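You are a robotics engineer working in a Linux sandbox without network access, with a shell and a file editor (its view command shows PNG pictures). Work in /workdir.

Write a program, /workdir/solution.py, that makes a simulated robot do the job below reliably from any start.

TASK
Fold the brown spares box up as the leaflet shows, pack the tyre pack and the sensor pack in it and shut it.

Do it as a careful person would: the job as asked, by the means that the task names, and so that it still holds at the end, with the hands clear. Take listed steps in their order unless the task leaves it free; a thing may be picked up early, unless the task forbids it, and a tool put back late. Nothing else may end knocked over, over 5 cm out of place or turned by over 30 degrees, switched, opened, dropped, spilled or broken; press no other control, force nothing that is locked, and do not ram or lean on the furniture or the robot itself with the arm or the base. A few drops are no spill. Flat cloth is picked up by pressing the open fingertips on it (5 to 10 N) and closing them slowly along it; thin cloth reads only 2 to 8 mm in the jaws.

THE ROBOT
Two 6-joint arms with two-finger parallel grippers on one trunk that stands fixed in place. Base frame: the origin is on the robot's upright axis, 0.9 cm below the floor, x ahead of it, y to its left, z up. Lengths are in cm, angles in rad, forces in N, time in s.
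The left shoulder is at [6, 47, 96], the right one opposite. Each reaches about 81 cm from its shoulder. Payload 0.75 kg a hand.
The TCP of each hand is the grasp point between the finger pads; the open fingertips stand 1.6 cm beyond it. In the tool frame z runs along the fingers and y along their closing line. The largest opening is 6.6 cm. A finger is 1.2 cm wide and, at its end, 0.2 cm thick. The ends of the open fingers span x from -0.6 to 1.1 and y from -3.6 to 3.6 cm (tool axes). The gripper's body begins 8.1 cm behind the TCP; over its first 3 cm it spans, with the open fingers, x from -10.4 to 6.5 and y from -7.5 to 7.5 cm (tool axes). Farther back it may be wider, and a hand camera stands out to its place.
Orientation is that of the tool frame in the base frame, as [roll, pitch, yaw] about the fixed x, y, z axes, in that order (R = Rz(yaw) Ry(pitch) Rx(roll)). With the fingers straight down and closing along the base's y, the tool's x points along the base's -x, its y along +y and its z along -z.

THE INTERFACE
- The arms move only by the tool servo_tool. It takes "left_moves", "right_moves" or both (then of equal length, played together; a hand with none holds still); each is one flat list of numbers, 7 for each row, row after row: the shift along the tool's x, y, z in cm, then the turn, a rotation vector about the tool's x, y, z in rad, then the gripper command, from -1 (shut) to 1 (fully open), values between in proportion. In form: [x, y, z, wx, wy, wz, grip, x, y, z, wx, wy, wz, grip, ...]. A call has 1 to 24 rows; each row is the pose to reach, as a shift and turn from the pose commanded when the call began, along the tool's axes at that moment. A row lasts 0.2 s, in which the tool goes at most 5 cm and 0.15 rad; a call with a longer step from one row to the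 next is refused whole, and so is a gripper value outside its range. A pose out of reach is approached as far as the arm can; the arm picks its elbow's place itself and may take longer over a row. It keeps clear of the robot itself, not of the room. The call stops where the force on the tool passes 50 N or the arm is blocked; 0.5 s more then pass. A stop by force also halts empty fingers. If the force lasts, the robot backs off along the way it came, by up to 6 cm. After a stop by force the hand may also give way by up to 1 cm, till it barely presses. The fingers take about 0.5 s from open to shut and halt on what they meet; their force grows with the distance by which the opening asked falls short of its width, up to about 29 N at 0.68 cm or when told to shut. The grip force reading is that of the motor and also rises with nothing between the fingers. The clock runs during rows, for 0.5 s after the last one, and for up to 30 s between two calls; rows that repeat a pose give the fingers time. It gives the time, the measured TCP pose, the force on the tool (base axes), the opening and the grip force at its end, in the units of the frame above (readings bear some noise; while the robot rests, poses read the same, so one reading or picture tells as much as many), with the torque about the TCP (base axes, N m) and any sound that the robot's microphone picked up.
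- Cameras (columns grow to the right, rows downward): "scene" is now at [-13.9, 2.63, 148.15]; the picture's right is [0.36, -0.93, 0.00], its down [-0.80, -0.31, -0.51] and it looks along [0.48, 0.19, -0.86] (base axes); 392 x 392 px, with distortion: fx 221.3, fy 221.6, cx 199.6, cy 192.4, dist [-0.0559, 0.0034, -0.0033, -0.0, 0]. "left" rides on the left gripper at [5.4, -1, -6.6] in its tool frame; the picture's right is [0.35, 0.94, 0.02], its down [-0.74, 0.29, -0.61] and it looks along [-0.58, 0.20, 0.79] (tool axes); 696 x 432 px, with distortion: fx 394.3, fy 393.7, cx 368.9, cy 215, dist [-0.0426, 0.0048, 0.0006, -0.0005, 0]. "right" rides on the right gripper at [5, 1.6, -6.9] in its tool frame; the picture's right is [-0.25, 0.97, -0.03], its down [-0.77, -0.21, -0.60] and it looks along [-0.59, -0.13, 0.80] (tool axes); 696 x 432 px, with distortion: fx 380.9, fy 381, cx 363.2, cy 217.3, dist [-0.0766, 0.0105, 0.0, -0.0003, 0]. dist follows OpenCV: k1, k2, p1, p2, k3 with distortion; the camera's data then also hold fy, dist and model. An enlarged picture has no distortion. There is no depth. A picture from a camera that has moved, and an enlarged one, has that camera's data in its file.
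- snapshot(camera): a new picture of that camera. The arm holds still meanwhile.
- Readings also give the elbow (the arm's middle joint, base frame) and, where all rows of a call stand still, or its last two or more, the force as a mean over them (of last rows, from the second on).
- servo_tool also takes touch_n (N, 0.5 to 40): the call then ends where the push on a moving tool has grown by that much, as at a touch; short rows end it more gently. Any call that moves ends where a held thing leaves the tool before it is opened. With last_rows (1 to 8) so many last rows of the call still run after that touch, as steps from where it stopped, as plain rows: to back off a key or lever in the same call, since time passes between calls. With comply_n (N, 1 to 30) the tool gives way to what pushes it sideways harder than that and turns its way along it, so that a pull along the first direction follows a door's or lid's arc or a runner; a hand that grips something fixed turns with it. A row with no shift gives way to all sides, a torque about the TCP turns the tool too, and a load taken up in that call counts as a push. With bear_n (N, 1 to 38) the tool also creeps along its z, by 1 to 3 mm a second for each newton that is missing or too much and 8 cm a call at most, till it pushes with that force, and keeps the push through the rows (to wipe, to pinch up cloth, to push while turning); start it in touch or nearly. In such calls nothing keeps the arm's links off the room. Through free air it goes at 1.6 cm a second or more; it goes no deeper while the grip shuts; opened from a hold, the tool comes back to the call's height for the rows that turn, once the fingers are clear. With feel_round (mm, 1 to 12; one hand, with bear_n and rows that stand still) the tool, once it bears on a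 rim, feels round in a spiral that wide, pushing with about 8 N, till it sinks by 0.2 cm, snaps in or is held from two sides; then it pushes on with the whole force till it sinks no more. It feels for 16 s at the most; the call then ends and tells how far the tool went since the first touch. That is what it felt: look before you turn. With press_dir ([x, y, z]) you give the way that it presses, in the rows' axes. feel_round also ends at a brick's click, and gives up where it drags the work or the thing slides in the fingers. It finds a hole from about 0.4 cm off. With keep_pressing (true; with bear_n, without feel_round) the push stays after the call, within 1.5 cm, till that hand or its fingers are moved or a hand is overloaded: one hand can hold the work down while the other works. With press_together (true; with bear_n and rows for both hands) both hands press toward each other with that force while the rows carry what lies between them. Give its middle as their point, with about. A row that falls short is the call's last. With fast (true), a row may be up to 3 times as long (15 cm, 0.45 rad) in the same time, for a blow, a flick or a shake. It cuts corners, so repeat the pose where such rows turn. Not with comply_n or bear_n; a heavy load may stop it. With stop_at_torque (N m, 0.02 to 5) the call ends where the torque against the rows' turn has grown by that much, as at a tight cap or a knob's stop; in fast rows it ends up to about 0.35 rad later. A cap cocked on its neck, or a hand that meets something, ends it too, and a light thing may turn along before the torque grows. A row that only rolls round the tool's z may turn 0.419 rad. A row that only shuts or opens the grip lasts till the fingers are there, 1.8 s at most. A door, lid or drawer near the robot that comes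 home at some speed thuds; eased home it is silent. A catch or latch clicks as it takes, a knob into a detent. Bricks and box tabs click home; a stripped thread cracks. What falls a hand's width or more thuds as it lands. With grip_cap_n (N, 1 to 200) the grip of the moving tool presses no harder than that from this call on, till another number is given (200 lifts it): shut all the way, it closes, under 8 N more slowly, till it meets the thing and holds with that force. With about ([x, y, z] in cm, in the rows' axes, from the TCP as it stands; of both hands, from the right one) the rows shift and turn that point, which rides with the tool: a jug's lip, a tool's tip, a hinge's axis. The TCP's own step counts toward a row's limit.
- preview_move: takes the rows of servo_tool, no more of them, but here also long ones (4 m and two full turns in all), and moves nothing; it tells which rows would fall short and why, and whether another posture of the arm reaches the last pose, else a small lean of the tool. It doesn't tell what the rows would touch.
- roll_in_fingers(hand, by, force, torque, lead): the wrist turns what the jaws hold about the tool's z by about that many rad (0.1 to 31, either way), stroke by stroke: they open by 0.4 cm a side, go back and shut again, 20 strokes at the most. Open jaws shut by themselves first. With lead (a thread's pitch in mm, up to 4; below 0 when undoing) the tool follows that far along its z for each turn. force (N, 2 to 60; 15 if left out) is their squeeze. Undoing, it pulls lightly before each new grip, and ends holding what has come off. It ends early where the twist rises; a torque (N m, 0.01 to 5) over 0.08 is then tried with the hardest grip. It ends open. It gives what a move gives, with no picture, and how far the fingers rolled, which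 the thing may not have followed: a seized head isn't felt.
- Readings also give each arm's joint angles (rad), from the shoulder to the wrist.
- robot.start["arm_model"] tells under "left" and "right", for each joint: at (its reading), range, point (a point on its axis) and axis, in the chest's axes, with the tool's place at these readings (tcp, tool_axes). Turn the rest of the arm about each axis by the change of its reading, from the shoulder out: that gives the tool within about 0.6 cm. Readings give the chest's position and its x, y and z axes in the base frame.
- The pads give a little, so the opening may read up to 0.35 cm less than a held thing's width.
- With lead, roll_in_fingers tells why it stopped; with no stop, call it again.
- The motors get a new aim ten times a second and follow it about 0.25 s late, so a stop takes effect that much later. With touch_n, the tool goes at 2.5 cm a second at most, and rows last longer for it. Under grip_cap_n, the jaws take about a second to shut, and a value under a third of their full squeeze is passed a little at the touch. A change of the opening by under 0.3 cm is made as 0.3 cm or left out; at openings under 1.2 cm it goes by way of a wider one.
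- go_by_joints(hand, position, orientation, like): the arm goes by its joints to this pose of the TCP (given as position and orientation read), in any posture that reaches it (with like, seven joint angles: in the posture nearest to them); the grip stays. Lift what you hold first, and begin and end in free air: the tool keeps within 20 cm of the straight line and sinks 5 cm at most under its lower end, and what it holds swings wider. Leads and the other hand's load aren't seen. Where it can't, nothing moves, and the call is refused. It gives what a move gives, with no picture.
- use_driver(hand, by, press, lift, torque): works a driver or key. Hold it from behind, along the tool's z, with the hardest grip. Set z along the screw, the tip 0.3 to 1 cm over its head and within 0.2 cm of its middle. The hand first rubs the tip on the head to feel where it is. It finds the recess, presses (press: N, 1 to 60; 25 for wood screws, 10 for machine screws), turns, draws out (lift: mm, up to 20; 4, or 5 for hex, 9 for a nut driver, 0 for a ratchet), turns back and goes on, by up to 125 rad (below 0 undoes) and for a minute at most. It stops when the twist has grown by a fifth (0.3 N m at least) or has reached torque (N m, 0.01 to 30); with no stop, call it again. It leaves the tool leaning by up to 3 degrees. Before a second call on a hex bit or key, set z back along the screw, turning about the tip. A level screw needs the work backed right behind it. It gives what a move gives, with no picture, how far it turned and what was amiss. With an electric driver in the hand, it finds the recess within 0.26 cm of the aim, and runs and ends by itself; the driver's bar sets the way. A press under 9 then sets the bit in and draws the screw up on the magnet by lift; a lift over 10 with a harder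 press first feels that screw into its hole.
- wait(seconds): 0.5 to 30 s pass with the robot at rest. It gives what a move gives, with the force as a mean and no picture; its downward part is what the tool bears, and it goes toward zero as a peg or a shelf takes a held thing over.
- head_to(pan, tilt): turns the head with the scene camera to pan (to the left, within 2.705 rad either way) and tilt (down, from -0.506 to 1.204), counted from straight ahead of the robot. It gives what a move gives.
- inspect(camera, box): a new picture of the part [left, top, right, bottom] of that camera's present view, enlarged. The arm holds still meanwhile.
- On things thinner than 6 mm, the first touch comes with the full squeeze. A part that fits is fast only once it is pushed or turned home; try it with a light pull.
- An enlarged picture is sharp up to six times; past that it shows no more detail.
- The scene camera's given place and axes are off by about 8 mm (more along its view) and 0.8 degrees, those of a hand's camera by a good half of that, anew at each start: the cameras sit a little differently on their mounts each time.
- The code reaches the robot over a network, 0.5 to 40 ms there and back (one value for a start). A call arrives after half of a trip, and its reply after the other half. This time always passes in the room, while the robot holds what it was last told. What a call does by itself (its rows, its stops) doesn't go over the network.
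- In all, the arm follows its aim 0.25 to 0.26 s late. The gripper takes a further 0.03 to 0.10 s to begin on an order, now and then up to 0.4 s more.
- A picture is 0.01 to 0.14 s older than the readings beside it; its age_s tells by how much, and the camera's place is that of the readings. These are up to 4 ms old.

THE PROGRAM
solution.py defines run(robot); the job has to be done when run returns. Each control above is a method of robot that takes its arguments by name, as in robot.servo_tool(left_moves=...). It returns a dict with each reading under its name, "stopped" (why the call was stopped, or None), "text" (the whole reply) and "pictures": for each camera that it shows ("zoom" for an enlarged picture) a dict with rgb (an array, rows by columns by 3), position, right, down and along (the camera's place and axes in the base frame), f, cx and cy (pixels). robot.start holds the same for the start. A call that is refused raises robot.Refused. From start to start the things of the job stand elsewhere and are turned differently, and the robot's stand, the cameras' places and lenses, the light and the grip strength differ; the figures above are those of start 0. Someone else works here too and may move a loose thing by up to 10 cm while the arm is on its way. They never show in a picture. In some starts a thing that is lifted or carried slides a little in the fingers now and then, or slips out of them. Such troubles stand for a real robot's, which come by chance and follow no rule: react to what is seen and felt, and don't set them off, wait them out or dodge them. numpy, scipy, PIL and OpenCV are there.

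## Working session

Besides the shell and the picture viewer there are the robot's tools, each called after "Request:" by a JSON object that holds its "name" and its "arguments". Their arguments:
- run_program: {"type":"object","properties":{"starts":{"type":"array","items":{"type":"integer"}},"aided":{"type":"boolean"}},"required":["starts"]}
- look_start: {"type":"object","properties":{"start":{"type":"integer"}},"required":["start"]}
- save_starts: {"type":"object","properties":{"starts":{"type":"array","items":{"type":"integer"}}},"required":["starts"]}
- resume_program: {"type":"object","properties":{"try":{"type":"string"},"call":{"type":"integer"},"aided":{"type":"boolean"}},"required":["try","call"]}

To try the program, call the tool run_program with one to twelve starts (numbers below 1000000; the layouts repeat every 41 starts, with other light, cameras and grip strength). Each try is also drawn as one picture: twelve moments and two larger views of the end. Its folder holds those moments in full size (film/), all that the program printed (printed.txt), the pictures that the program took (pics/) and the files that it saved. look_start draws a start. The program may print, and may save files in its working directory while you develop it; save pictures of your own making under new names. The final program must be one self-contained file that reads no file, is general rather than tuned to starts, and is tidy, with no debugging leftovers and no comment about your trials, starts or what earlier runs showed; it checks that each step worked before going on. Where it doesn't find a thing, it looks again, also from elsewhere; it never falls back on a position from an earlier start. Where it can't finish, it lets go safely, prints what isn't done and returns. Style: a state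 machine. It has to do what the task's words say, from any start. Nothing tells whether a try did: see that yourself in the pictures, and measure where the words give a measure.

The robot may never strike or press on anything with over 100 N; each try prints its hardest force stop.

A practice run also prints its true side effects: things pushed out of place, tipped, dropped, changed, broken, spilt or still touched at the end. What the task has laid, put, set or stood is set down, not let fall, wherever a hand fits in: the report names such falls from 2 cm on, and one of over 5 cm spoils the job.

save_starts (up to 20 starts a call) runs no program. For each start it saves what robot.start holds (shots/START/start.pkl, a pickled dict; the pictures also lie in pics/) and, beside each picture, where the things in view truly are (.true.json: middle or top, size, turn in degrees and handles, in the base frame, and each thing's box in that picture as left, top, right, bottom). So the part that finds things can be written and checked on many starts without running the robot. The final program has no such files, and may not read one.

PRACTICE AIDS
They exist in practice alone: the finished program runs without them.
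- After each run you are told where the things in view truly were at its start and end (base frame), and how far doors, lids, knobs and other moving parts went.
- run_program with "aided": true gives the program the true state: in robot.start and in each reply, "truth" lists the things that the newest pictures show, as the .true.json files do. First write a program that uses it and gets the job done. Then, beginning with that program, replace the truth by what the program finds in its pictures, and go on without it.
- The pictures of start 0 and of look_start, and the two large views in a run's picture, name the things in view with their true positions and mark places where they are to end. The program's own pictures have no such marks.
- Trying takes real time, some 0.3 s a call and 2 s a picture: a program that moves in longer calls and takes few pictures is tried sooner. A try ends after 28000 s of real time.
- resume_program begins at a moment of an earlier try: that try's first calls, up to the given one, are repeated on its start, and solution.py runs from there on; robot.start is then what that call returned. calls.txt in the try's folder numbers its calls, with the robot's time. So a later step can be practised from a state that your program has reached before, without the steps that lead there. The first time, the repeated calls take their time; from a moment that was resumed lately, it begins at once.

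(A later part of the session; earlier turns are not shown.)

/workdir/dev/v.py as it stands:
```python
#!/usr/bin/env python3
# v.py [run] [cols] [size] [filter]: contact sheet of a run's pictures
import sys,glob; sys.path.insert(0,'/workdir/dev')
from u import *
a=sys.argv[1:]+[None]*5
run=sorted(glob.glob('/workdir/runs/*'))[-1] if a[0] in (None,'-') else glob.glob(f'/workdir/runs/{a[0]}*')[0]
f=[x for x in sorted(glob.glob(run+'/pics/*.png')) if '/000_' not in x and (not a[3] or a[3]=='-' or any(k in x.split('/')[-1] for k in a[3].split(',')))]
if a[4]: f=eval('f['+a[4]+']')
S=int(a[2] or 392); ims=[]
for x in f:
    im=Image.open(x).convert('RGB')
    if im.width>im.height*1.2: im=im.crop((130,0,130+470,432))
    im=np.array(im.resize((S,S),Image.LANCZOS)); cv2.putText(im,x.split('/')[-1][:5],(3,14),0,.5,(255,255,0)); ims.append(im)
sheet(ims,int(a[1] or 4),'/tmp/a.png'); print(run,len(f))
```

Request:
{"name": "resume_program", "arguments": {"try": "038_start18", "call": 135, "aided": true}}

```text
start 18: the program crashed; ended at 314 s after 16 calls; force stops 0; side effects: spares box front is still touched; spares box inner is still touched; spares box flap is still touched; picture: runs/041_start18/film.png
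truly, at the start (base frame, cm): brown spares box middle [39.9, 3.4, 74.7], turned 6.0 degrees; tyre pack middle [34.4, -36.0, 75.5], turned -93.0 degrees; brown spares box inside top [39.8, 3.5, 74.9], turned 6.0 degrees; sensor pack middle [40.4, -24.4, 75.4], turned 104.0 degrees; brown spares box back wall middle [38.7, 14.6, 74.7], turned to -0.0 degrees (shut 90.0, open 0.0); brown spares box left side middle [28.6, 2.2, 74.7], turned to 0.0 degrees (shut 90.0, open 0.0); brown spares box left back ear middle [27.5, 13.4, 74.7], turned to 0.0 degrees (shut 90.0, open 0.0); brown spares box right side middle [51.1, 4.5, 74.7], turned to -0.0 degrees (shut 90.0, open 0.0); brown spares box front wall middle [41.0, -7.9, 74.7], turned to -0.0 degrees (shut 90.0, open 0.0); brown spares box left front ear middle [29.8, -9.0, 74.7], turned to -0.0 degrees (shut 90.0, open 0.0); brown spares box right back ear middle [49.9, 15.7, 74.7], turned to 0.0 degrees (shut 90.0, open 0.0); brown spares box lid middle [37.6, 25.4, 74.7], turned to 0.0 degrees (shut 90.0, open 0.0); brown spares box left lid wing middle [27.4, 24.7, 74.7], turned to 0.0 degrees (shut 90.0, open 0.0); brown spares box wall top middle [41.3, -10.9, 74.7], turned to -0.0 degrees (shut 90.0, open 0.0); brown spares box inner wall middle [41.6, -13.8, 74.7], turned to -0.0 degrees (shut 90.0, open 0.0); brown spares box right front ear middle [52.2, -6.7, 74.7], turned to -0.0 degrees (shut 90.0, open 0.0)
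truly, at the end (base frame, cm): brown spares box middle [40.8, 2.4, 74.7], turned 5.0 degrees; tyre pack middle [34.4, -36.0, 75.5], turned -93.0 degrees; brown spares box inside top [40.7, 2.6, 74.9], turned 5.0 degrees; sensor pack middle [40.4, -24.4, 75.4], turned 104.0 degrees; brown spares box inner wall middle [41.4, -5.5, 77.5], turned to 97.7 degrees (shut 90.0, open 0.0); brown spares box front wall middle [41.5, -6.2, 77.4], turned to 90.4 degrees (shut 90.0, open 0.0); brown spares box wall top middle [41.4, -5.8, 80.1], turned to 82.7 degrees (shut 90.0, open 0.0); brown spares box lid flap middle [38.2, 34.3, 76.1], turned to 40.2 degrees (shut 90.0, open 0.0); brown spares box right front ear middle [47.1, -5.4, 77.4], turned to 90.0 degrees (shut 90.0, open 0.0); brown spares box left front ear middle [35.7, -6.3, 77.4], turned to 90.0 degrees (shut 90.0, open 0.0); brown spares box right side middle [49.4, 3.1, 77.4], turned to 89.5 degrees (shut 90.0, open 0.0); brown spares box left side middle [32.1, 1.7, 77.4], turned to 89.7 degrees (shut 90.0, open 0.0); brown spares box lid middle [39.0, 24.5, 74.7], turned to 0.0 degrees (shut 90.0, open 0.0); brown spares box left lid wing middle [28.7, 24.0, 74.7], turned to 0.1 degrees (shut 90.0, open 0.0); brown spares box right lid wing middle [49.2, 25.7, 74.7], turned to 0.1 degrees (shut 90.0, open 0.0); brown spares box right back ear middle [45.8, 11.7, 77.4], turned to 80.2 degrees (shut 90.0, open 0.0)
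truly, parts that move: brown spares box back wall turns from 90 (shut) to 0 (open) degrees: -0 at the start, -0.4 to 10.5 on the way, -0.4 at the end; brown spares box left side turns from 90 (shut) to 0 (open) degrees: 0 at the start, 0 to 89.7 on the way, 89.7 at the end; brown spares box left back ear turns from 90 (shut) to 0 (open) degrees: 0 at the start, 0 to 78.9 on the way, 78.9 at the end; brown spares box right side turns from 90 (shut) to 0 (open) degrees: -0 at the start, -0 to 89.5 on the way, 89.5 at the end; brown spares box front wall turns from 90 (shut) to 0 (open) degrees: -0 at the start, -0 to 90.4 on the way, 90.4 at the end; brown spares box left front ear turns from 90 (shut) to 0 (open) degrees: -0 at the start, -0 to 90 on the way, 90 at the end; brown spares box right back ear turns from 90 (shut) to 0 (open) degrees: 0 at the start, 0 to 80.3 on the way, 80.2 at the end; brown spares box lid turns from 90 (shut) to 0 (open) degrees: 0 at the start, 0 to 42.8 on the way, 0 at the end
Traceback (most recent call last):
  File "solution.py", line 310, in run
    grab(b,10); back(b)
                ~~~~^^^
  File "solution.py", line 288, in back
    assert b.ang('BW')+b.ang('LID')>12
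           ^^^^^^^^^^^^^^^^^^^^^^^^^^^
AssertionError
```

```bash
cd /workdir/dev && ./o2; python3 v.py - 4 330 zoom
```

```text
#10 t302 push  l p[-0.3 28.2  0.9][-0.4 34.7 -0. ] e[-0.4  0.2 -0.1] w6.60 |box [-0.  -0.1  0.1] 0 0
#11 t304 22  l p[-0.  26.1 10.3][-0.1 32.6  9.5] e[-0.1  0.8 -0.1] w6.60 BW=3 LID=22 FL=6 |box [-0.  -0.1  0.1] 0 0
#12 t307 46  l p[-0.1 19.6 18.9][-0.1 26.1 18. ] e[-0.1  0.1 -0.2] w6.60 BW=10 LID=43 FL=6 |box [-0.  -0.1  0.1] 0 0
#13 t309 70  l p[-0.3 10.7 24. ][-0.3 17.2 23.1] e[-0.3  0.  -0.5] w6.60 LID=10 FL=1 |box [-0.  -0.1  0.1] 0 0
#15 t314 under  l p[ 1.1 32.8  3.3] e[ 1.1  1.9 -0. ] w0.00 FL=40 |box [ 0.5 -0.8  0.1] -1 0
/workdir/runs/041_start18 2
```

```bash
cd /workdir; ls; ls dev; cat dev/mk; cat dev/lib0.py; cat dev/lib2.py
```

```text
dev
pics
runs
shots
solution.py
start0
e1.py
e2.py
e3.py
fit0.py
lib0.py
lib1.py
lib2.py
mk
o
o2
r.py
r_full.py
s1.py
s2.py
s3.py
s4.py
t1.py
t2.py
t3.py
t4.py
t5.py
u.py
v.py
#!/bin/bash
cd /workdir/dev; cat lib0.py lib2.py "$@" > ../solution.py
import numpy as np, cv2, pickle, time
from scipy.spatial.transform import Rotation as Rot
np.set_printoptions(precision=2,suppress=True,linewidth=160)
def unit(v):
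    v=np.asarray(v,float); return v/np.linalg.norm(v)
def rv(v): return Rot.from_rotvec(v).as_matrix()
def vr(R): return Rot.from_matrix(R).as_rotvec()
def frame(z,y):
    z=unit(z); y=np.asarray(y,float); y=unit(y-z*(y@z)); return np.stack([np.cross(y,z),y,z],1)
LOG=[]
class Bot:
    def __init__(s,robot):
        s.robot=robot; s.r=robot.start; s.cmd={}; s.grip={}
        for h in ('left','right'):
            s.cmd[h]=s.pose(h); s.grip[h]=float(np.clip(s.r[h+'_width']/3.3-1,-1,1))
    def pose(s,h): return np.array(s.r[h+'_position']),Rot.from_euler('xyz',s.r[h+'_orientation']).as_matrix()
    def keep(s,r,tag=''):
        if 'left_position' in r: s.r=r
        LOG.append((tag,{k:v for k,v in r.items()},{h:s.cmd[h] for h in s.cmd})); return r
    def jump(s,h,p,R,**k):
        r=s.robot.go_by_joints(hand=h,position=[float(x) for x in p],orientation=[float(x) for x in Rot.from_matrix(R).as_euler('xyz')],**k)
        s.cmd[h]=(np.array(p,float),R); return s.keep(r,'jump')
    def go(s,left=None,right=None,step=3.,turn=.13,hold=1,**k):
        W={h:w for h,w in (('left',left),('right',right)) if w is not None}
        for h in W:
            if isinstance(W[h],tuple): W[h]=[W[h]]
        n=max(len(w) for w in W.values()); cur={h:(*s.cmd[h],s.grip[h]) for h in W}; rows={h:[] for h in W}
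        for i in range(n):
            nx={}
            for h,w in W.items():
                t=w[min(i,len(w)-1)]; t=tuple(t)+(None,)*(3-len(t))
                nx[h]=tuple(cur[h][j] if t[j] is None else t[j] for j in range(3))
            m=max(1,*[int(np.ceil(max(np.linalg.norm(nx[h][0]-cur[h][0])/step,np.linalg.norm(vr(cur[h][1].T@nx[h][1]))/turn)-1e-6)) for h in W])
            for h in W:
                d=vr(cur[h][1].T@nx[h][1])
                for j in range(1,m+1):
                    a=j/m; rows[h].append((cur[h][0]*(1-a)+np.asarray(nx[h][0])*a,cur[h][1]@rv(d*a),cur[h][2]*(1-a)+nx[h][2]*a))
                cur[h]=(np.asarray(nx[h][0],float),nx[h][1],nx[h][2])
        for h in W: rows[h]+=[rows[h][-1]]*hold
        N=len(rows[h])
        for i in range(0,N,24):
            a={}
            for h in W:
                p0,R0=s.cmd[h]; f=[]
                for p,R,g in rows[h][i:i+24]: f+=[*(R0.T@(p-p0)),*vr(R0.T@R),float(np.clip(g,-1,1))]
                a[h+'_moves']=[float(x) for x in f]
                p,R,g=rows[h][i:i+24][-1]; s.cmd[h]=(p,R); s.grip[h]=g
            r=s.keep(s.robot.servo_tool(**a,**k),'go')
            if r['stopped']:
                print('STOPPED',r['stopped'])
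                for h in W: s.cmd[h]=s.pose(h)
                break
        return r
    def show(s,h,tag=''):
        p,R=s.pose(h); pc,Rc=s.cmd[h]
        print(tag,h[0],'t',s.r['t'],'p',p,'d',p-pc,'dR',np.degrees(vr(R@Rc.T)),'F',s.r[h+'_force'],'w',s.r[h+'_width'])
    def zoom(s,P,size,cam='scene'):
        c=s.scene; d=np.asarray(P)-c['position']; z=d@c['along']; x=d@c['right']/z; y=d@c['down']/z; k=1+c['dist'][0]*(x*x+y*y)
        u=c['f']*x*k+c['cx']; v=c['f']*y*k+c['cy']; h=size/2*c['f']/z
        return s.keep(s.robot.inspect(camera='scene',box=[int(max(0,u-h)),int(max(0,v-h)),int(min(392,u+h)),int(min(392,v+h))]),'zoom')
    def snap(s,cam):
        r=s.keep(s.robot.snapshot(camera=cam),'snap')
        if cam=='scene': s.scene=r['pictures']['scene']
        return r
def dump(): pickle.dump(LOG,open('log.pkl','wb'))
SIDE={'left':1,'right':-1}
def Rz(a): return rv([0,0,a])
def Ry(a): return rv([0,a,0])
LIM=np.array([[-3.054,3.054],[-1.815,1.221],[.035,3.106],[-3.054,3.054],[-1.832,2.199],[-3.054,3.054]])
def fk(h,q,full=False):
    m=-SIDE[h]; S=np.array([6,47*SIDE[h],96.])
    R1=Rz(m*q[0]); R2=R1@Ry(q[1]); E=S+R2@[6,0,30]; R3=R2@Ry(q[2]); W=E+R3@[0,0,30]
    R4=R3@Rz(m*q[3]); R5=R4@Ry(q[4]); R=R5@Rz(m*q[5]); p=W+R@[0,0,20]
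    if full: return p,R,[S,S,E,W,W,W],[m*R1[:,2],R1[:,1],R1[:,1],m*R3[:,2],R4[:,1],m*R5[:,2]]
    return p,R
def ik(h,p,R,flip=False):
    m=-SIDE[h]; d=np.asarray(p)-R[:,2]*20-[6,47*SIDE[h],96.]; az=np.arctan2(d[1],d[0]); r=np.hypot(d[0],d[1]); D=np.linalg.norm(d); L=np.hypot(6,30)
    c=(D*D-L*L-900)/(60*L)
    if abs(c)>1: return None
    e=np.arccos(c); q2=np.arctan2(r,d[2])-np.arctan2(30*np.sin(e),L+30*c)-np.arctan2(6,30); q3=e+np.arctan2(6,30)
    M=(Rz(az)@Ry(q2+q3)).T@R; s=-1 if flip else 1
    return np.array([m*az,q2,q3,m*np.arctan2(s*M[1,2],s*M[0,2]),s*np.arccos(np.clip(M[2,2],-1,1)),m*np.arctan2(s*M[2,1],-s*M[2,0])])
def q6(r,h): return np.delete(np.array(r[h+'_joint angles']),2)
def q7(q): return [float(x) for x in np.insert(q,2,0)]
def okq(q,m=.05): return q is not None and (q>LIM[:,0]+m).all() and (q<LIM[:,1]-m).all()
def aim(az,tilt,roll=0):
    "fingers tilted from straight down toward azimuth az; degrees"
    az,tilt,roll=np.radians([az,tilt,roll]); return Rz(az)@Ry(np.pi-tilt)@Rz(roll)
import builtins
OUT=open('out.txt','w')
def print(*a,**k): builtins.print(*a,**k,file=OUT,flush=True)
def grav(h,q):
    p,R,pt,ax=fk(h,q,True); S,E,W=pt[0],pt[2],pt[3]
    ms=[(1,(S+E)/2,.8),(2,E+(W-E)*.35,.35),(3,E+(W-E)*.8,.45),(4,W+R[:,2]*4,.2),(5,W+R@[-1.5,0,9],.6)]
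    return np.array([sum(ax[j]@np.cross(c-pt[j],[0,0,-m*9.81])/100 for k,c,m in ms if k>=j) for j in range(6)])
SAG=np.radians([0,.172,.11,1.5,.85,0]); DEAD=np.radians([.29,.62,.45,.1,.1,.33]); SOFT=np.radians([.85,.25,.27,1.5,.85,2.5])
CAL={18:{'left':np.radians([1.09,.41,-.47,-3.42,.47,2.06]),'right':np.radians([-.68,.26,-.57,.98,1.3,-.28])}}
TIP=np.array([.15,0,1.6])
NAMES={'right side':'RS','left side':'LS','right front ear':'RFE','left front ear':'LFE','right back ear':'RBE','left back ear':'LBE','front wall':'FW','wall top':'WT','inner wall':'IW','back wall':'BW','lid':'LID','right lid wing':'RW','left lid wing':'LW','lid flap':'FL'}
rad=np.radians
def cosd(a): return np.cos(rad(a))
def sind(a): return np.sin(rad(a))
def hand(az,tilt,bank=0,flip=False):
    "tip leads toward az by tilt (about the closing line), then toward the left of az by bank"
    R=Rz(rad(az))@rv([rad(bank),0,0])@Ry(np.pi-rad(tilt)); return R@Rz(np.pi) if flip else R
def low(R): return .45*abs(R[2,0])+.2*abs(R[2,1])
class K:
    "key pose: point p of finger `side` (0 = between the tips), orientation, opening, force"
    def __init__(s,p,R,w=0,F=(0,0,0),side=0):
        s.R=R; s.w=w; s.F=np.array(F,float); s.p=np.array(p,float)-R[:,1]*side*w/2
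class Rig:
    def __init__(s,robot,start=18,z0=74.58):
        s.robot=robot; s.r=robot.start; s.off=CAL[start]; s.T={}; s.z0=z0; s.n=0
        s.cmd={}; s.key={}; s.qd={}; s.sg={h:np.zeros(6) for h in SIDE}; s.keep(robot.start); s.n=0
        s.scene=s.keep(robot.snapshot(camera='scene'))['pictures']['scene']; s.rebox()
    def keep(s,r):
        s.n+=1
        for t in r.get('truth',[]): s.T[t['name']]=t
        s.last=[t['name'] for t in r.get('truth',[])]
        if 'left_position' in r: s.r=r
        x=[l for l in r['text'].split('\n') if l and not l.startswith(('t:','left_','right_','chest','head','truth','left joints','right joints'))]
        if x and not r['pictures'] and s.n>1: print('  MSG',x)
        return r
    def rebox(s):
        t=s.T['brown spares box']; old=(s.B,s.Y) if hasattr(s,'B') else None
        s.B=np.array([*t['centre'][:2],s.z0]); s.Y=Rz(rad(t['yaw']))
        if old:
            for k in s.key.values(): k.p=s.Y.T@(old[1]@k.p+old[0]-s.B); k.R=s.Y.T@old[1]@k.R; k.F=s.Y.T@old[1]@k.F
    def ang(s,n):
        return s.T['brown spares box '+{v:k for k,v in NAMES.items()}[n]]['now']
    def state(s):
        t=s.T['brown spares box']
        return ' '.join('%s=%.0f'%(v,s.T['brown spares box '+k]['now']) for k,v in NAMES.items() if 'brown spares box '+k in s.last and abs(s.T['brown spares box '+k]['now'])>.4)+' |box %s %d %d'%((s.Y.T@(t['centre']-s.B)).round(1),round(t['yaw']-np.degrees(vr(s.Y)[2])),t['tilt'])
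    def true(s,h):
        p,R=fk(h,q6(s.r,h)+s.off[h]); return s.Y.T@(p+R@TIP-s.B),s.Y.T@R
    def show(s,tag='',*hs):
        o=''
        for h in hs:
            p,R=s.true(h); w=s.r[h+'_width']; o+=' %s p%s%s e%s w%.2f'%(h[0],(p-R[:,1]*w/2).round(1),(p+R[:,1]*w/2).round(1) if w>.3 else '',(p-s.key[h].p).round(1),w)
        print('#%d t%.0f'%(s.n,s.r['t']),tag,o,s.state())
    def want(s,h,p,R):
        lo=min((p+R@c)[2] for c in ([6.5,0,-8.3],[-10.4,2,-9.7],[-10.4,-2,-9.7],[1.5,7.5,-9.7],[1.5,-7.5,-9.7],[-1.5,7.5,-9.7],[-1.5,-7.5,-9.7]))
        if lo<.8: raise Exception(f'body too low {h} {p} {lo}')
        R=s.Y@R; q=ik(h,s.Y@p+s.B-R@TIP,R)
        if q is None: raise Exception(f'unreachable {h} {p}')
        q=q-s.off[h]
        if not okq(q,0): raise Exception(f'limit {h} {p} {q}')
        return q
    def command(s,h,p,R,F,dF=None):
        q=s.want(h,p,R); p,R,pt,ax=fk(h,q,True); J=np.array([np.cross(ax[j],p+R@TIP-pt[j])/100 for j in range(6)])
        d=(q-s.qd[h])/rad(.08)
        if dF is not None: d=d+J@(s.Y@dF)/[.15,.5,.35,.05,.05,.05]
        s.sg[h]=np.clip(s.sg[h]+d,-1,1); s.qd[h]=q
        return fk(h,q-SAG*grav(h,q)+DEAD*s.sg[h]+SOFT*(J@(s.Y@F)))
    def fly(s,h,k):
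        q=s.want(h,k.p,k.R); s.qd[h]=q6(s.r,h); p,R=s.command(h,k.p,k.R,k.F)
        s.keep(s.robot.go_by_joints(hand=h,position=p.tolist(),orientation=Rot.from_matrix(R).as_euler('xyz').tolist(),like=q7(q)))
        if s.r['stopped']: raise Exception(s.r['stopped'])
        s.cmd[h]=(p,R); s.key[h]=K(k.p,k.R,s.key[h].w if h in s.key else s.r[h+'_width'])
    def mv(s,left=None,right=None,step=1.5,turn=.09,hold=1,**kw):
        W={h:([w] if isinstance(w,K) else w) for h,w in (('left',left),('right',right)) if w is not None}; rows={h:[] for h in W}
        for i in range(max(map(len,W.values()))):
            nx={h:w[min(i,len(w)-1)] for h,w in W.items()}; cur=s.key
            m=max(1,*[int(np.ceil(max(np.linalg.norm(nx[h].p-cur[h].p)/step,np.linalg.norm(vr(cur[h].R.T@nx[h].R))/turn,np.linalg.norm(nx[h].F-cur[h].F)/6)-1e-6)) for h in W])
            for h in W:
                a,b=cur[h],nx[h]; d=vr(a.R.T@b.R); still=np.linalg.norm(a.p-b.p)<.01
                for t in np.arange(1,m+1)/m:
                    rows[h].append((*s.command(h,a.p+(b.p-a.p)*t,a.R@rv(d*t),a.F+(b.F-a.F)*t,(b.F-a.F)/m if still else None),a.w+(b.w-a.w)*t))
                s.key[h]=K(b.p,b.R,b.w,b.F)
        for h in W: rows[h]+=[rows[h][-1]]*hold
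        i=0
        while i<len(rows[h]):
            a={}
            for h in W:
                p0,R0=s.cmd[h]; part=rows[h][i:i+24]; s.cmd[h]=part[-1][:2]
                a[h+'_moves']=[float(x) for p,R,w in part for x in (*(R0.T@(p-p0)),*vr(R0.T@R),np.clip(w/3.3-1,-1,1))]
            r=s.keep(s.robot.servo_tool(**a,**kw))
            if r['stopped']:
                for h in W: s.cmd[h]=(np.array(r[h+'_position']),Rot.from_euler('xyz',r[h+'_orientation']).as_matrix())
                if 'held thing' not in r['stopped']: raise Exception(r['stopped'])
                n=int(r['stopped'].split('row ')[1].split()[0].strip(':'))
                for h in W:
                    rest=rows[h][i+n-1:]; p0,R0=s.cmd[h]; p,R,w=rest[0]
                    rows[h]=[((p+p0)/2,R0@rv(vr(R0.T@R)/2),w)]+rest
                i=0
            else: i+=24
        return r
    def do(s,h,k,tag=None,**kw):
        r=s.mv(**{h:k},**kw)
        if tag is not None: s.show(tag,h)
        return r
    def wait(s,t):
        while t>0: s.keep(s.robot.wait(seconds=min(t,30))); t-=30
    def z(s,p=(0,0,2),size=36):
        c=s.scene; d=s.Y@np.asarray(p,float)+s.B-c['position']; z=d@c['along']; x=d@c['right']/z; y=d@c['down']/z; k=1+c['dist'][0]*(x*x+y*y)
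        u=c['f']*x*k+c['cx']; v=c['f']*y*k+c['cy']; h=size/2*c['f']/z
        return s.keep(s.robot.inspect(camera='scene',box=[int(max(0,u-h)),int(max(0,v-h)),int(min(392,u+h)),int(min(392,v+h))]))
    def snap(s,h): return s.keep(s.robot.snapshot(camera=h))
    def up(s,h,z=10,**kw):
        k=s.key[h]; s.do(h,[K(k.p,k.R,k.w),K([*k.p[:2],z],k.R,k.w)],step=2,**kw)
    def hold(s,h,u,v,N=20,tilt=35,az=None,w=0,Fh=(0,0)):
        R=hand(az if az is not None else -80*SIDE[h],tilt)
        s.fly(h,K([u,v,9],R)); s.do(h,K([u,v,1.8],R,w),hold=0); s.do(h,[K([u,v,.3+low(R)],R,w),K([u,v,.3+low(R)],R,w,[*Fh,-N])],step=.6)
    def press(s,h,F):
        k=s.key[h]; s.do(h,K(k.p,k.R,k.w,F))
```

```bash
cd /workdir/dev; for f in s1.py s2.py s3.py s4.py r.py r_full.py o o2 v.py; do echo "#### $f"; cat $f; done
```

```text
#### s1.py
def side(b,s,hold=30,top=128,lift=True):
    "s=-1 near, +1 far"
    R=hand(90,33 if s<0 else 40,5*s); V=-4.5; fs=-s*np.sign(R[0,1])*-1
    def k(r,z,F=(0,0,0)): return K([s*r,V,z+low(R)],R,6.6,[-s*F[0],0,F[2]],fs)
    def edge(a,N): return k(8.65+5.27*cosd(a),.12+5.27*sind(a),[N*cosd(a),0,2.5-.6*N*sind(a)])
    def face(a,T=5,r=3.8): return k(8.65+r*cosd(a)+.15*sind(a),.25+r*sind(a)-.15*cosd(a),[T*sind(a),0,T*cosd(a)])
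    b.press('left',[2*s,0,-23])
    b.fly('right',k(14.4,9)); b.do('right',k(14.4,1),hold=0); b.do('right',[k(14.3,.2),k(13.95,.12)],'edge',step=.3)
    b.do('right',[k(13.95,.12,F) for F in ([2,0,0],[4,0,-6],[8,0,-6],[12,0,-3],[12,0,-3])],'push')
    b.do('right',[edge(a,12) for a in range(5,51,5)],'arc')
    b.do('right',[k(14,5),k(15,4),k(14.6,.5),k(13.8,.5)],'under',step=1)
    b.press('left',[1*s,0,-18])
    b.do('right',[face(a,3.5+3*(a>130)) for a in np.linspace(15,top,20)],'fold')
    b.wait(hold); b.show('held')
    b.do('right',[face(a,3) for a in np.linspace(top,95,5)]+[k(11,5.5),k(12,9)],'free')
#### s2.py
def ear(b,s,e,top=148,al=87,hold=3,ht=1.2,nudge=False):
    h='left' if e>0 else 'right'; R=hand(-90*e,35)
    n=np.array([-s*sind(al),0,cosd(al)]); H=np.array([s*(8.65+ht*cosd(al)),8.3*e,.15+ht*sind(al)]); E=np.array([0,e,0.])
    def at(a,gap=.45,T=0,r=4.7):
        m=sind(a)*E-cosd(a)*n
        return K(H+r*(cosd(a)*E+sind(a)*n)+gap*m,R,0,-m*T)
    k=at(-18,1.2); b.fly(h,K([*k.p[:2],9],k.R)); b.do(h,k,hold=0)
    b.do(h,[at(a,.45,1.5) for a in np.arange(-10,91,10)]+[at(a,.4,1.5) for a in np.linspace(100,top,5)],'top'); b.wait(hold)
    b.do(h,[at(a,.8) for a in np.linspace(top-10,60,6)]+[K([*at(60,1).p[:2],9],k.R)],'free')
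    if nudge:
        b.do(h,[K([s*12,e*5,8],R),K([s*12,e*5,4],R),K([s*9.2,e*5,4],R,0,[-2*s,0,0])],'nudge',hold=3)
        b.do(h,[K([s*12,e*5,4],R),K([s*12,e*5,9],R)],'free')
#### s3.py
def dd(a): return np.array([0,-cosd(a),sind(a)])
FH=np.array([0,-8.65,.15])
def flap_point(a,t,rho,gap,t2=None):
    t2=t if t2 is None else t2
    return FH+5.32*dd(a)+.68*dd(a+t)+rho*dd(a+t+t2)+gap*dd(a+t+t2-90)
def kv(p,lean,w=0,F=(0,0,0),f=1):
    R=hand(0,0,lean); return K(p,R,w,F,f*np.sign(R[1,1]))
def front1(b,top=125):
    h='right'
    def tr(p,lean,F=(0,0,0),w=6.6): return kv(p,lean,w,F,-1)
    L=8
    b.fly(h,tr([0,-20.3,9],L)); b.do(h,tr([0,-20.3,1.2],L),hold=0); b.do(h,[tr([0,-20.2,.1],L),tr([0,-20.2,.1],L,[0,0,-4])],step=.3)
    b.do(h,[tr([0,-19.7,.1],L,F) for F in ([0,3,-4],[0,6,-4],[0,9,-3],[0,9,-2])])
    b.do(h,[tr(flap_point(2,.4*t,5.02,0,.6*t),L,9*-dd(.8*t)+[0,0,2]) for t in np.arange(4,71,6)],'arc')
    b.do(h,[tr([0,-17.5,5.5],L),tr([0,-20.3,4],L),tr([0,-20.3,1],L),tr([0,-19,1],L)])
    b.do(h,[tr(flap_point(3,t,3.2,.2,0),L,3*dd(t+90)) for t in np.linspace(25,top,12)],'crease'); b.wait(3)
    b.do(h,[tr([0,-13,4.2],L),tr([0,-16.5,3.5],L),tr([0,-17,1],L),tr([0,-14.8,.8],L)],'off')
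    b.do(h,[tr([0,-14.6,.1],L),tr([0,-14.6,.1],L,[0,0,-4])],'table',step=.3)
    b.do(h,[tr([0,-14.1,.1],L,F) for F in ([0,3,-4],[0,6,-4],[0,9,-3],[0,9,-2])],'push')
    b.do(h,[tr(FH+5.45*dd(t),L,9*-dd(.8*t)+[0,0,2.5]) for t in np.arange(5,51,5)],'arc')
    b.do(h,[tr([0,-14,4.5],L),tr([0,-15.5,4.5],L),tr([0,-15.5,10],L),kv([0,-19,8],42),kv([0,-17,2],42)],'off')
def front2(b):
    h='right'
    b.do(h,[kv([0,-16,.9],42),kv([0,-13.8,.8],42,0,[0,1,1])],'under')
    b.do(h,[kv(FH+r*dd(a),l,0,3*dd(a+90)) for a,r,l in ((16,4.6,43),(26,4.2,45),(36,3.9,48),(46,3.6,50),(56,3.3,52),(66,3.1,54))],'66')
    def fw(a,lean,w,r=3,N=4): return kv(FH+r*dd(a)+.25*dd(a-90),lean,w,N*dd(a+90),-1)
    b.do(h,[fw(66,54,w) for w in (1,2,3,4,5)],'open')
    b.do(h,[fw(76,54,5,2.8),fw(85,52,5,2.6)],'85')
    def roll(t,T,F,a=87,rho=2.8):
        Q=flap_point(a,min(t*.9,88),rho,.2,t-min(t*.9,88)); T=np.array([0,*T]); d=Q-T
        return kv(T,np.degrees(np.arctan2(d[2],d[1])),np.linalg.norm(d),[0,*F],-1)
    def two(T,Q,F):
        T=np.array([0,*T]); d=np.array([0,*Q])-T
        return kv(T,np.degrees(np.arctan2(d[2],d[1])),np.linalg.norm(d),[0,*F],-1)
    ks=[roll(75,(-9.1,2.7),(3,-.5)),roll(103,(-9.1,2.7),(2,-2)),roll(50,(-9.05,2.7),(4,0)),roll(75,(-9.1,2.7),(3,-.5)),roll(90,(-9.1,2.7),(3,-1.5)),roll(105,(-9.1,2.7),(2,-2),rho=3),roll(120,(-9.2,2.7),(1.5,-2.5),rho=3.2),
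        two((-9.2,2.5),(-5.2,2.7),(1,-3)),two((-9.3,1.6),(-5.9,1.3),(1,-4)),two((-9.2,1.4),(-6.8,1.2),(0,-2)),two((-9.1,1.3),(-7.6,1.2),(0,0)),kv([0,-8.3,1.2],-3,0)]
    for k in ks: b.do(h,k,'k'); print('      F',b.r['right_force'],b.r['right_grasp_force'])
    R=hand(0,0,-3)
    b.do(h,[K([0,-8.3,1.2],R,w) for w in (.7,1,1.3,1.6,2,4,4)]+[K([0,-8.3,9],R,4)],'free')
#### s4.py
def db(a): return np.array([0,cosd(a),sind(a)])
BH=np.array([0,8.65,.15]); LH=np.array([0,30.2,.15])
def tl(p,lean,F=(0,0,0),w=6.6): return kv(p,-lean,w,F,1)
def grab(b,N=15):
    h='right'; R=hand(0,0,0)
    b.fly(h,K([0,-8.3,10],R)); b.do(h,[K([0,-8.3,8],R,3.5),K([0,-8.3,2],R,3.5)],hold=0)
    b.do(h,K([0,-8.3,2],R,0),hold=3,grip_cap_n=200); b.press(h,[0,3,-N])
def back(b):
    h='left'; L=8
    b.fly(h,tl([0,35.1,9],L)); b.do(h,tl([0,35.1,1.2],L),hold=0); b.do(h,[tl([0,35,.1],L),tl([0,35,.1],L,[0,0,-4])],step=.3)
    b.do(h,[tl([0,34.5,.1],L,F) for F in ([0,-3,-4],[0,-7,-3],[0,-7,-1])],'push')
    b.do(h,[tl(BH+r*db(a),L,-f*db(a)+[0,0,1]) for a,r,f in ((2,25.8,7),(5,25.6,6),(10,25.3,5),(16,25.1,4),(22,25,3))],'22')
    b.do(h,[tl(BH+25*db(a),L,-3*db(a)) for a in range(28,47,6)],'46',step=2)
    b.do(h,[tl(BH+25*db(a),L,-3*db(a)) for a in range(52,71,6)],'70',step=2); b.z((0,16,6),44)
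    R=hand(-90,55)
    b.do(h,[tl(BH+25.5*db(55),L),tl(BH+29*db(45),L),K(BH+30*db(25),R),K(BH+28*db(8),R),K(BH+22.5*db(8),R)],'under',step=3,turn=.14); b.z((0,16,6),44)
    assert b.ang('BW')+b.ang('LID')>12
    b.do(h,[K(BH+22.5*db(a),R,0,db(a+90)) for a in np.arange(14,79,8)],'78',step=2.5)
    b.do(h,[K(BH+21*db(a),R,0,db(a+90)) for a in np.arange(86,113,8)],'110',step=2.5); b.wait(10); b.z((0,10,8),44)
    b.do(h,[K(BH+22.5*db(a),R) for a in np.arange(100,34,-10)]+[K(BH+29*db(36),R),K([0,30,28],R)],'off',step=2.5); b.z((0,10,8),44)
def flap(b):
    h='left'; O,t=lidframe(b); assert t>35; a0=b.ang('BW'); l0=b.ang('LID')
    def at(a,f,w,out=0): return kv(BH+5.3*db(a)+16.25*db(a+l0)+(1.2+out)*db(a+l0+f),a+l0+f-90,w,f=0)
    b.fly(h,at(a0,0,5,7)); b.do(h,[at(a0,0,5,5),at(a0,0,5)],'in'); b.do(h,at(a0,0,0),'grip',hold=3)
    b.do(h,[at(a0+(12-a0)*x,112*x,0) for x in np.linspace(.1,1,10)],'fold',turn=.12); b.wait(5); b.z((0,16,6),44)
    b.do(h,[at(12+(a0-12)*x,112-50*x,0) for x in np.linspace(.1,1,6)]+[at(a0,62,3),at(a0,62,3),at(a0,62,3,7)],'out',turn=.12)
def lidframe(b):
    a=b.ang('BW'); t=a+b.ang('LID'); return BH+5.3*db(a),t
def twist(b,s,top=115):
    h='left'; O,t=lidframe(b); assert t>35; ax=db(t); H=O+12*ax+[8.2*s,0,0]; n=db(t+90)
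    def at(a,w,back=0):
        Q=rv(-s*ax*rad(a)); R=frame(-ax,-n)
        return K(H+Q@[2.3*s,0,0]+back*ax,Q@R,w)
    b.fly(h,at(0,5,10)); b.do(h,[at(0,5,8),at(0,5)],'in'); b.do(h,at(0,0),'grip',hold=3); b.z((0,10,8),44)
    b.do(h,[at(a,0) for a in np.linspace(8,top,14)],'twist',turn=.14); b.wait(3); b.z((0,10,8),44)
    b.do(h,[at(a,0) for a in np.linspace(top,70,5)]+[at(65,2.5),at(65,2.5),at(65,2.5,10)],'out',turn=.14)
#### r.py
def run(robot):
    b=Rig(robot); b.fly('left',K([0,20,13],hand(-60,10)))
    grab(b,10); back(b)
    twist(b,-1); twist(b,1); b.z((0,10,8),44); flap(b); b.z((0,10,8),44); b.show('end')
#### r_full.py
def run(robot):
    b=Rig(robot)
    b.hold('left',0,3,20,32)
    side(b,-1,12,152); side(b,1,12,155)
    b.up('left'); b.show('sides')
    b.fly('left',K([0,14,12],hand(-90,35)))
    b.hold('right',0,-3,15,30)
    ear(b,-1,1,140); ear(b,1,1,140)
    b.up('right'); b.fly('right',K([0,-14,12],hand(90,35)))
    b.hold('left',0,2.3,15,38)
    ear(b,-1,-1,135,nudge=True); ear(b,1,-1,135,nudge=True)
    b.up('left'); b.z(); b.show('ears')
    b.fly('right',K([0,-20,11],hand(0,0,25))); b.hold('left',0,2.3,22,40)
    front1(b); front2(b)
    b.up('left'); b.z(); b.show('end')
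#### o
#!/bin/bash
cat $(ls -d /workdir/runs/* | tail -1)/out.txt
#### o2
#!/bin/bash
/workdir/dev/o | sed -E 's/(RS|LS|RFE|LFE|FW|WT|IW|RBE|LBE)=[0-9]* //g' | cut -c1-220
#### v.py
#!/usr/bin/env python3
# v.py [run] [cols] [size] [filter]: contact sheet of a run's pictures
import sys,glob; sys.path.insert(0,'/workdir/dev')
from u import *
a=sys.argv[1:]+[None]*5
run=sorted(glob.glob('/workdir/runs/*'))[-1] if a[0] in (None,'-') else glob.glob(f'/workdir/runs/{a[0]}*')[0]
f=[x for x in sorted(glob.glob(run+'/pics/*.png')) if '/000_' not in x and (not a[3] or a[3]=='-' or any(k in x.split('/')[-1] for k in a[3].split(',')))]
if a[4]: f=eval('f['+a[4]+']')
S=int(a[2] or 392); ims=[]
for x in f:
    im=Image.open(x).convert('RGB')
    if im.width>im.height*1.2: im=im.crop((130,0,130+470,432))
    im=np.array(im.resize((S,S),Image.LANCZOS)); cv2.putText(im,x.split('/')[-1][:5],(3,14),0,.5,(255,255,0)); ims.append(im)
sheet(ims,int(a[1] or 4),'/tmp/a.png'); print(run,len(f))
```

```bash
cd /workdir; ls runs; ls shots/18 shots/18/pics; cat dev/u.py; cat shots/18/pics/000_scene.true.json | head -150
```

```text
002_start0
003_start18
004_start18
005_start18
006_start18
007_start18
008_start18
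009_start18
010_start18
011_start18
012_start18
013_start18
014_start18
015_start18
016_start18
017_start18
018_start18
019_start18
020_start18
021_start18
022_start18
023_start18
024_start18
025_start18
026_start18
027_start18
028_start18
029_start18
030_start18
031_start18
032_start18
033_start18
034_start18
035_start18
036_start18
037_start18
038_start18
039_start18
040_start18
041_start18
shots/18:
pics
start.pkl

shots/18/pics:
000_left.json
000_left.png
000_left.true.json
000_right.json
000_right.png
000_right.true.json
000_scene.json
000_scene.png
000_scene.true.json
import json, numpy as np, cv2
from PIL import Image
def load(p):
    p=p.replace('.png','')
    c=json.load(open(p+'.json')); c={k:(np.array(v) if isinstance(v,list) else v) for k,v in c.items()}
    c['rgb']=np.array(Image.open(p+'.png').convert('RGB')); return c
def proj(c,P):
    P=np.asarray(P,float); d=P-c['position']
    x=d@c['right']; y=d@c['down']; z=d@c['along']; x=x/z; y=y/z
    if 'dist' in c:
        k1,k2,p1,p2,k3=c['dist']; r2=x*x+y*y; f=1+k1*r2+k2*r2*r2+k3*r2**3
        x,y=x*f+2*p1*x*y+p2*(r2+2*x*x), y*f+p1*(r2+2*y*y)+2*p2*x*y
    return np.stack([c['f']*x+c['cx'],c.get('fy',c['f'])*y+c['cy']],-1)
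def topview(c,x0,x1,y0,y1,z,s,o=(0,0),yaw=0):
    X,Y=np.meshgrid(np.arange(x1,x0,-1/s),np.arange(y1,y0,-1/s),indexing='ij')
    cs,sn=np.cos(yaw),np.sin(yaw)
    P=np.stack([o[0]+cs*X-sn*Y,o[1]+sn*X+cs*Y,np.full_like(X,z)],-1)
    uv=proj(c,P).astype(np.float32)
    return cv2.remap(c['rgb'],uv[...,0],uv[...,1],cv2.INTER_CUBIC)
def sheet(ims,cols,path,size=None):
    ims=[Image.fromarray(i) if isinstance(i,np.ndarray) else (Image.open(i).convert('RGB') if isinstance(i,str) else i) for i in ims]
    if size: ims=[i.resize((int(i.width*size/i.height),size),Image.LANCZOS) for i in ims]
    w=max(i.width for i in ims);h=max(i.height for i in ims)
    W=Image.new('RGB',(w*cols,h*((len(ims)+cols-1)//cols)))
    for k,i in enumerate(ims): W.paste(i,(w*(k%cols),h*(k//cols)))
    W.save(path)
{"time_s": 0.0, "things": [{"name": "brown spares box", "centre": [39.9, 3.4, 74.7], "size": [17.3, 17.3, 0.3], "yaw": 6.0, "tilt": 0, "foot_top_z": [74.6, 74.9], "box": [156, 190, 201, 229]}, {"name": "tyre pack", "centre": [34.4, -36.0, 75.5], "size": [10.2, 5.2, 1.8], "yaw": -93.0, "tilt": 0, "foot_top_z": [74.6, 76.4], "box": [258, 204, 285, 217]}, {"name": "brown spares box inside", "top": [39.8, 3.5, 74.9], "size": [14.6, 13.6], "yaw": 6.0}, {"name": "sensor pack", "centre": [40.4, -24.4, 75.4], "size": [7.1, 4.5, 1.7], "yaw": 104.0, "tilt": 0, "foot_top_z": [74.6, 76.2], "box": [232, 194, 251, 208]}, {"name": "brown spares box back wall", "centre": [38.7, 14.6, 74.7], "moves": "turns", "axis": [0.99, 0.1, 0.0], "pivot": [39.0, 12.0, 74.7], "now": -0.0, "shut_open": [90.0, 0.0], "box": [145, 196, 160, 231]}, {"name": "brown spares box left side", "centre": [28.6, 2.2, 74.7], "moves": "turns", "axis": [-0.1, 0.99, 0.0], "pivot": [31.2, 2.5, 74.7], "now": 0.0, "shut_open": [90.0, 0.0],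 "box": [161, 221, 204, 241]}, {"name": "brown spares box left back ear", "centre": [27.5, 13.4, 74.7], "handles": [[28.3, 15.8, 74.7]], "moves": "turns", "axis": [0.99, 0.1, 0.0], "pivot": [27.7, 10.5, 74.7], "now": 0.0, "shut_open": [90.0, 0.0], "box": [146, 229, 162, 242]}, {"name": "brown spares box right side", "centre": [51.1, 4.5, 74.7], "moves": "turns", "axis": [0.1, -0.99, 0.0], "pivot": [48.5, 4.2, 74.7], "now": -0.0, "shut_open": [90.0, 0.0], "box": [156, 182, 193, 195]}, {"name": "brown spares box front wall", "centre": [41.0, -7.9, 74.7], "moves": "turns", "axis": [-0.99, -0.1, 0.0], "pivot": [40.7, -5.3, 74.7], "now": -0.0, "shut_open": [90.0, 0.0], "box": [194, 188, 215, 221]}, {"name": "brown spares box left front ear", "centre": [29.8, -9.0, 74.7], "handles": [[31.0, -11.1, 74.7]], "moves": "turns", "axis": [-0.99, -0.1, 0.0], "pivot": [29.4, -6.1, 74.7], "now": -0.0, "shut_open": [90.0, 0.0], "box": [201, 220, 217, 233]}, {"name": "brown spares box right back ear", "centre": [49.9, 15.7, 74.7], "handles": [[49.3, 17.9, 74.7]], "moves": "turns", "axis": [0.99, 0.1, 0.0], "pivot": [50.3, 12.8, 74.7], "now": 0.0, "shut_open": [90.0, 0.0], "box": [144, 187, 157, 198]}, {"name": "brown spares box lid", "centre": [37.6, 25.4, 74.7], "moves": "turns", "axis": [0.99, 0.1, 0.0], "pivot": [38.4, 17.2, 74.7], "now": 0.0, "shut_open": [90.0, 0.0], "box": [106, 198, 147, 237]}, {"name": "brown spares box left lid wing", "centre": [27.4, 24.7, 74.7], "handles": [[25.6, 25.7, 74.7]], "moves": "turns", "axis": [-0.1, 0.99, 0.0], "pivot": [29.4, 24.5, 74.7], "now": 0.0, "shut_open": [90.0, 0.0], "box": [108, 230, 145, 247]}, {"name": "brown spares box wall top", "centre": [41.3, -10.9, 74.7], "moves": "turns", "axis": [-0.99, -0.1, 0.0], "pivot": [41.3, -10.5, 74.7], "now":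 -0.0, "shut_open": [90.0, 0.0], "box": [206, 188, 216, 219]}, {"name": "brown spares box inner wall", "centre": [41.6, -13.8, 74.7], "handles": [[41.8, -15.6, 74.7]], "moves": "turns", "axis": [-0.99, -0.1, 0.0], "pivot": [41.3, -11.2, 74.7], "now": -0.0, "shut_open": [90.0, 0.0], "box": [208, 187, 228, 219]}, {"name": "brown spares box right front ear", "centre": [52.2, -6.7, 74.7], "handles": [[52.1, -9.0, 74.7]], "moves": "turns", "axis": [-0.99, -0.1, 0.0], "pivot": [52.0, -3.8, 74.7], "now": -0.0, "shut_open": [90.0, 0.0], "box": [192, 180, 206, 190]}]}
```

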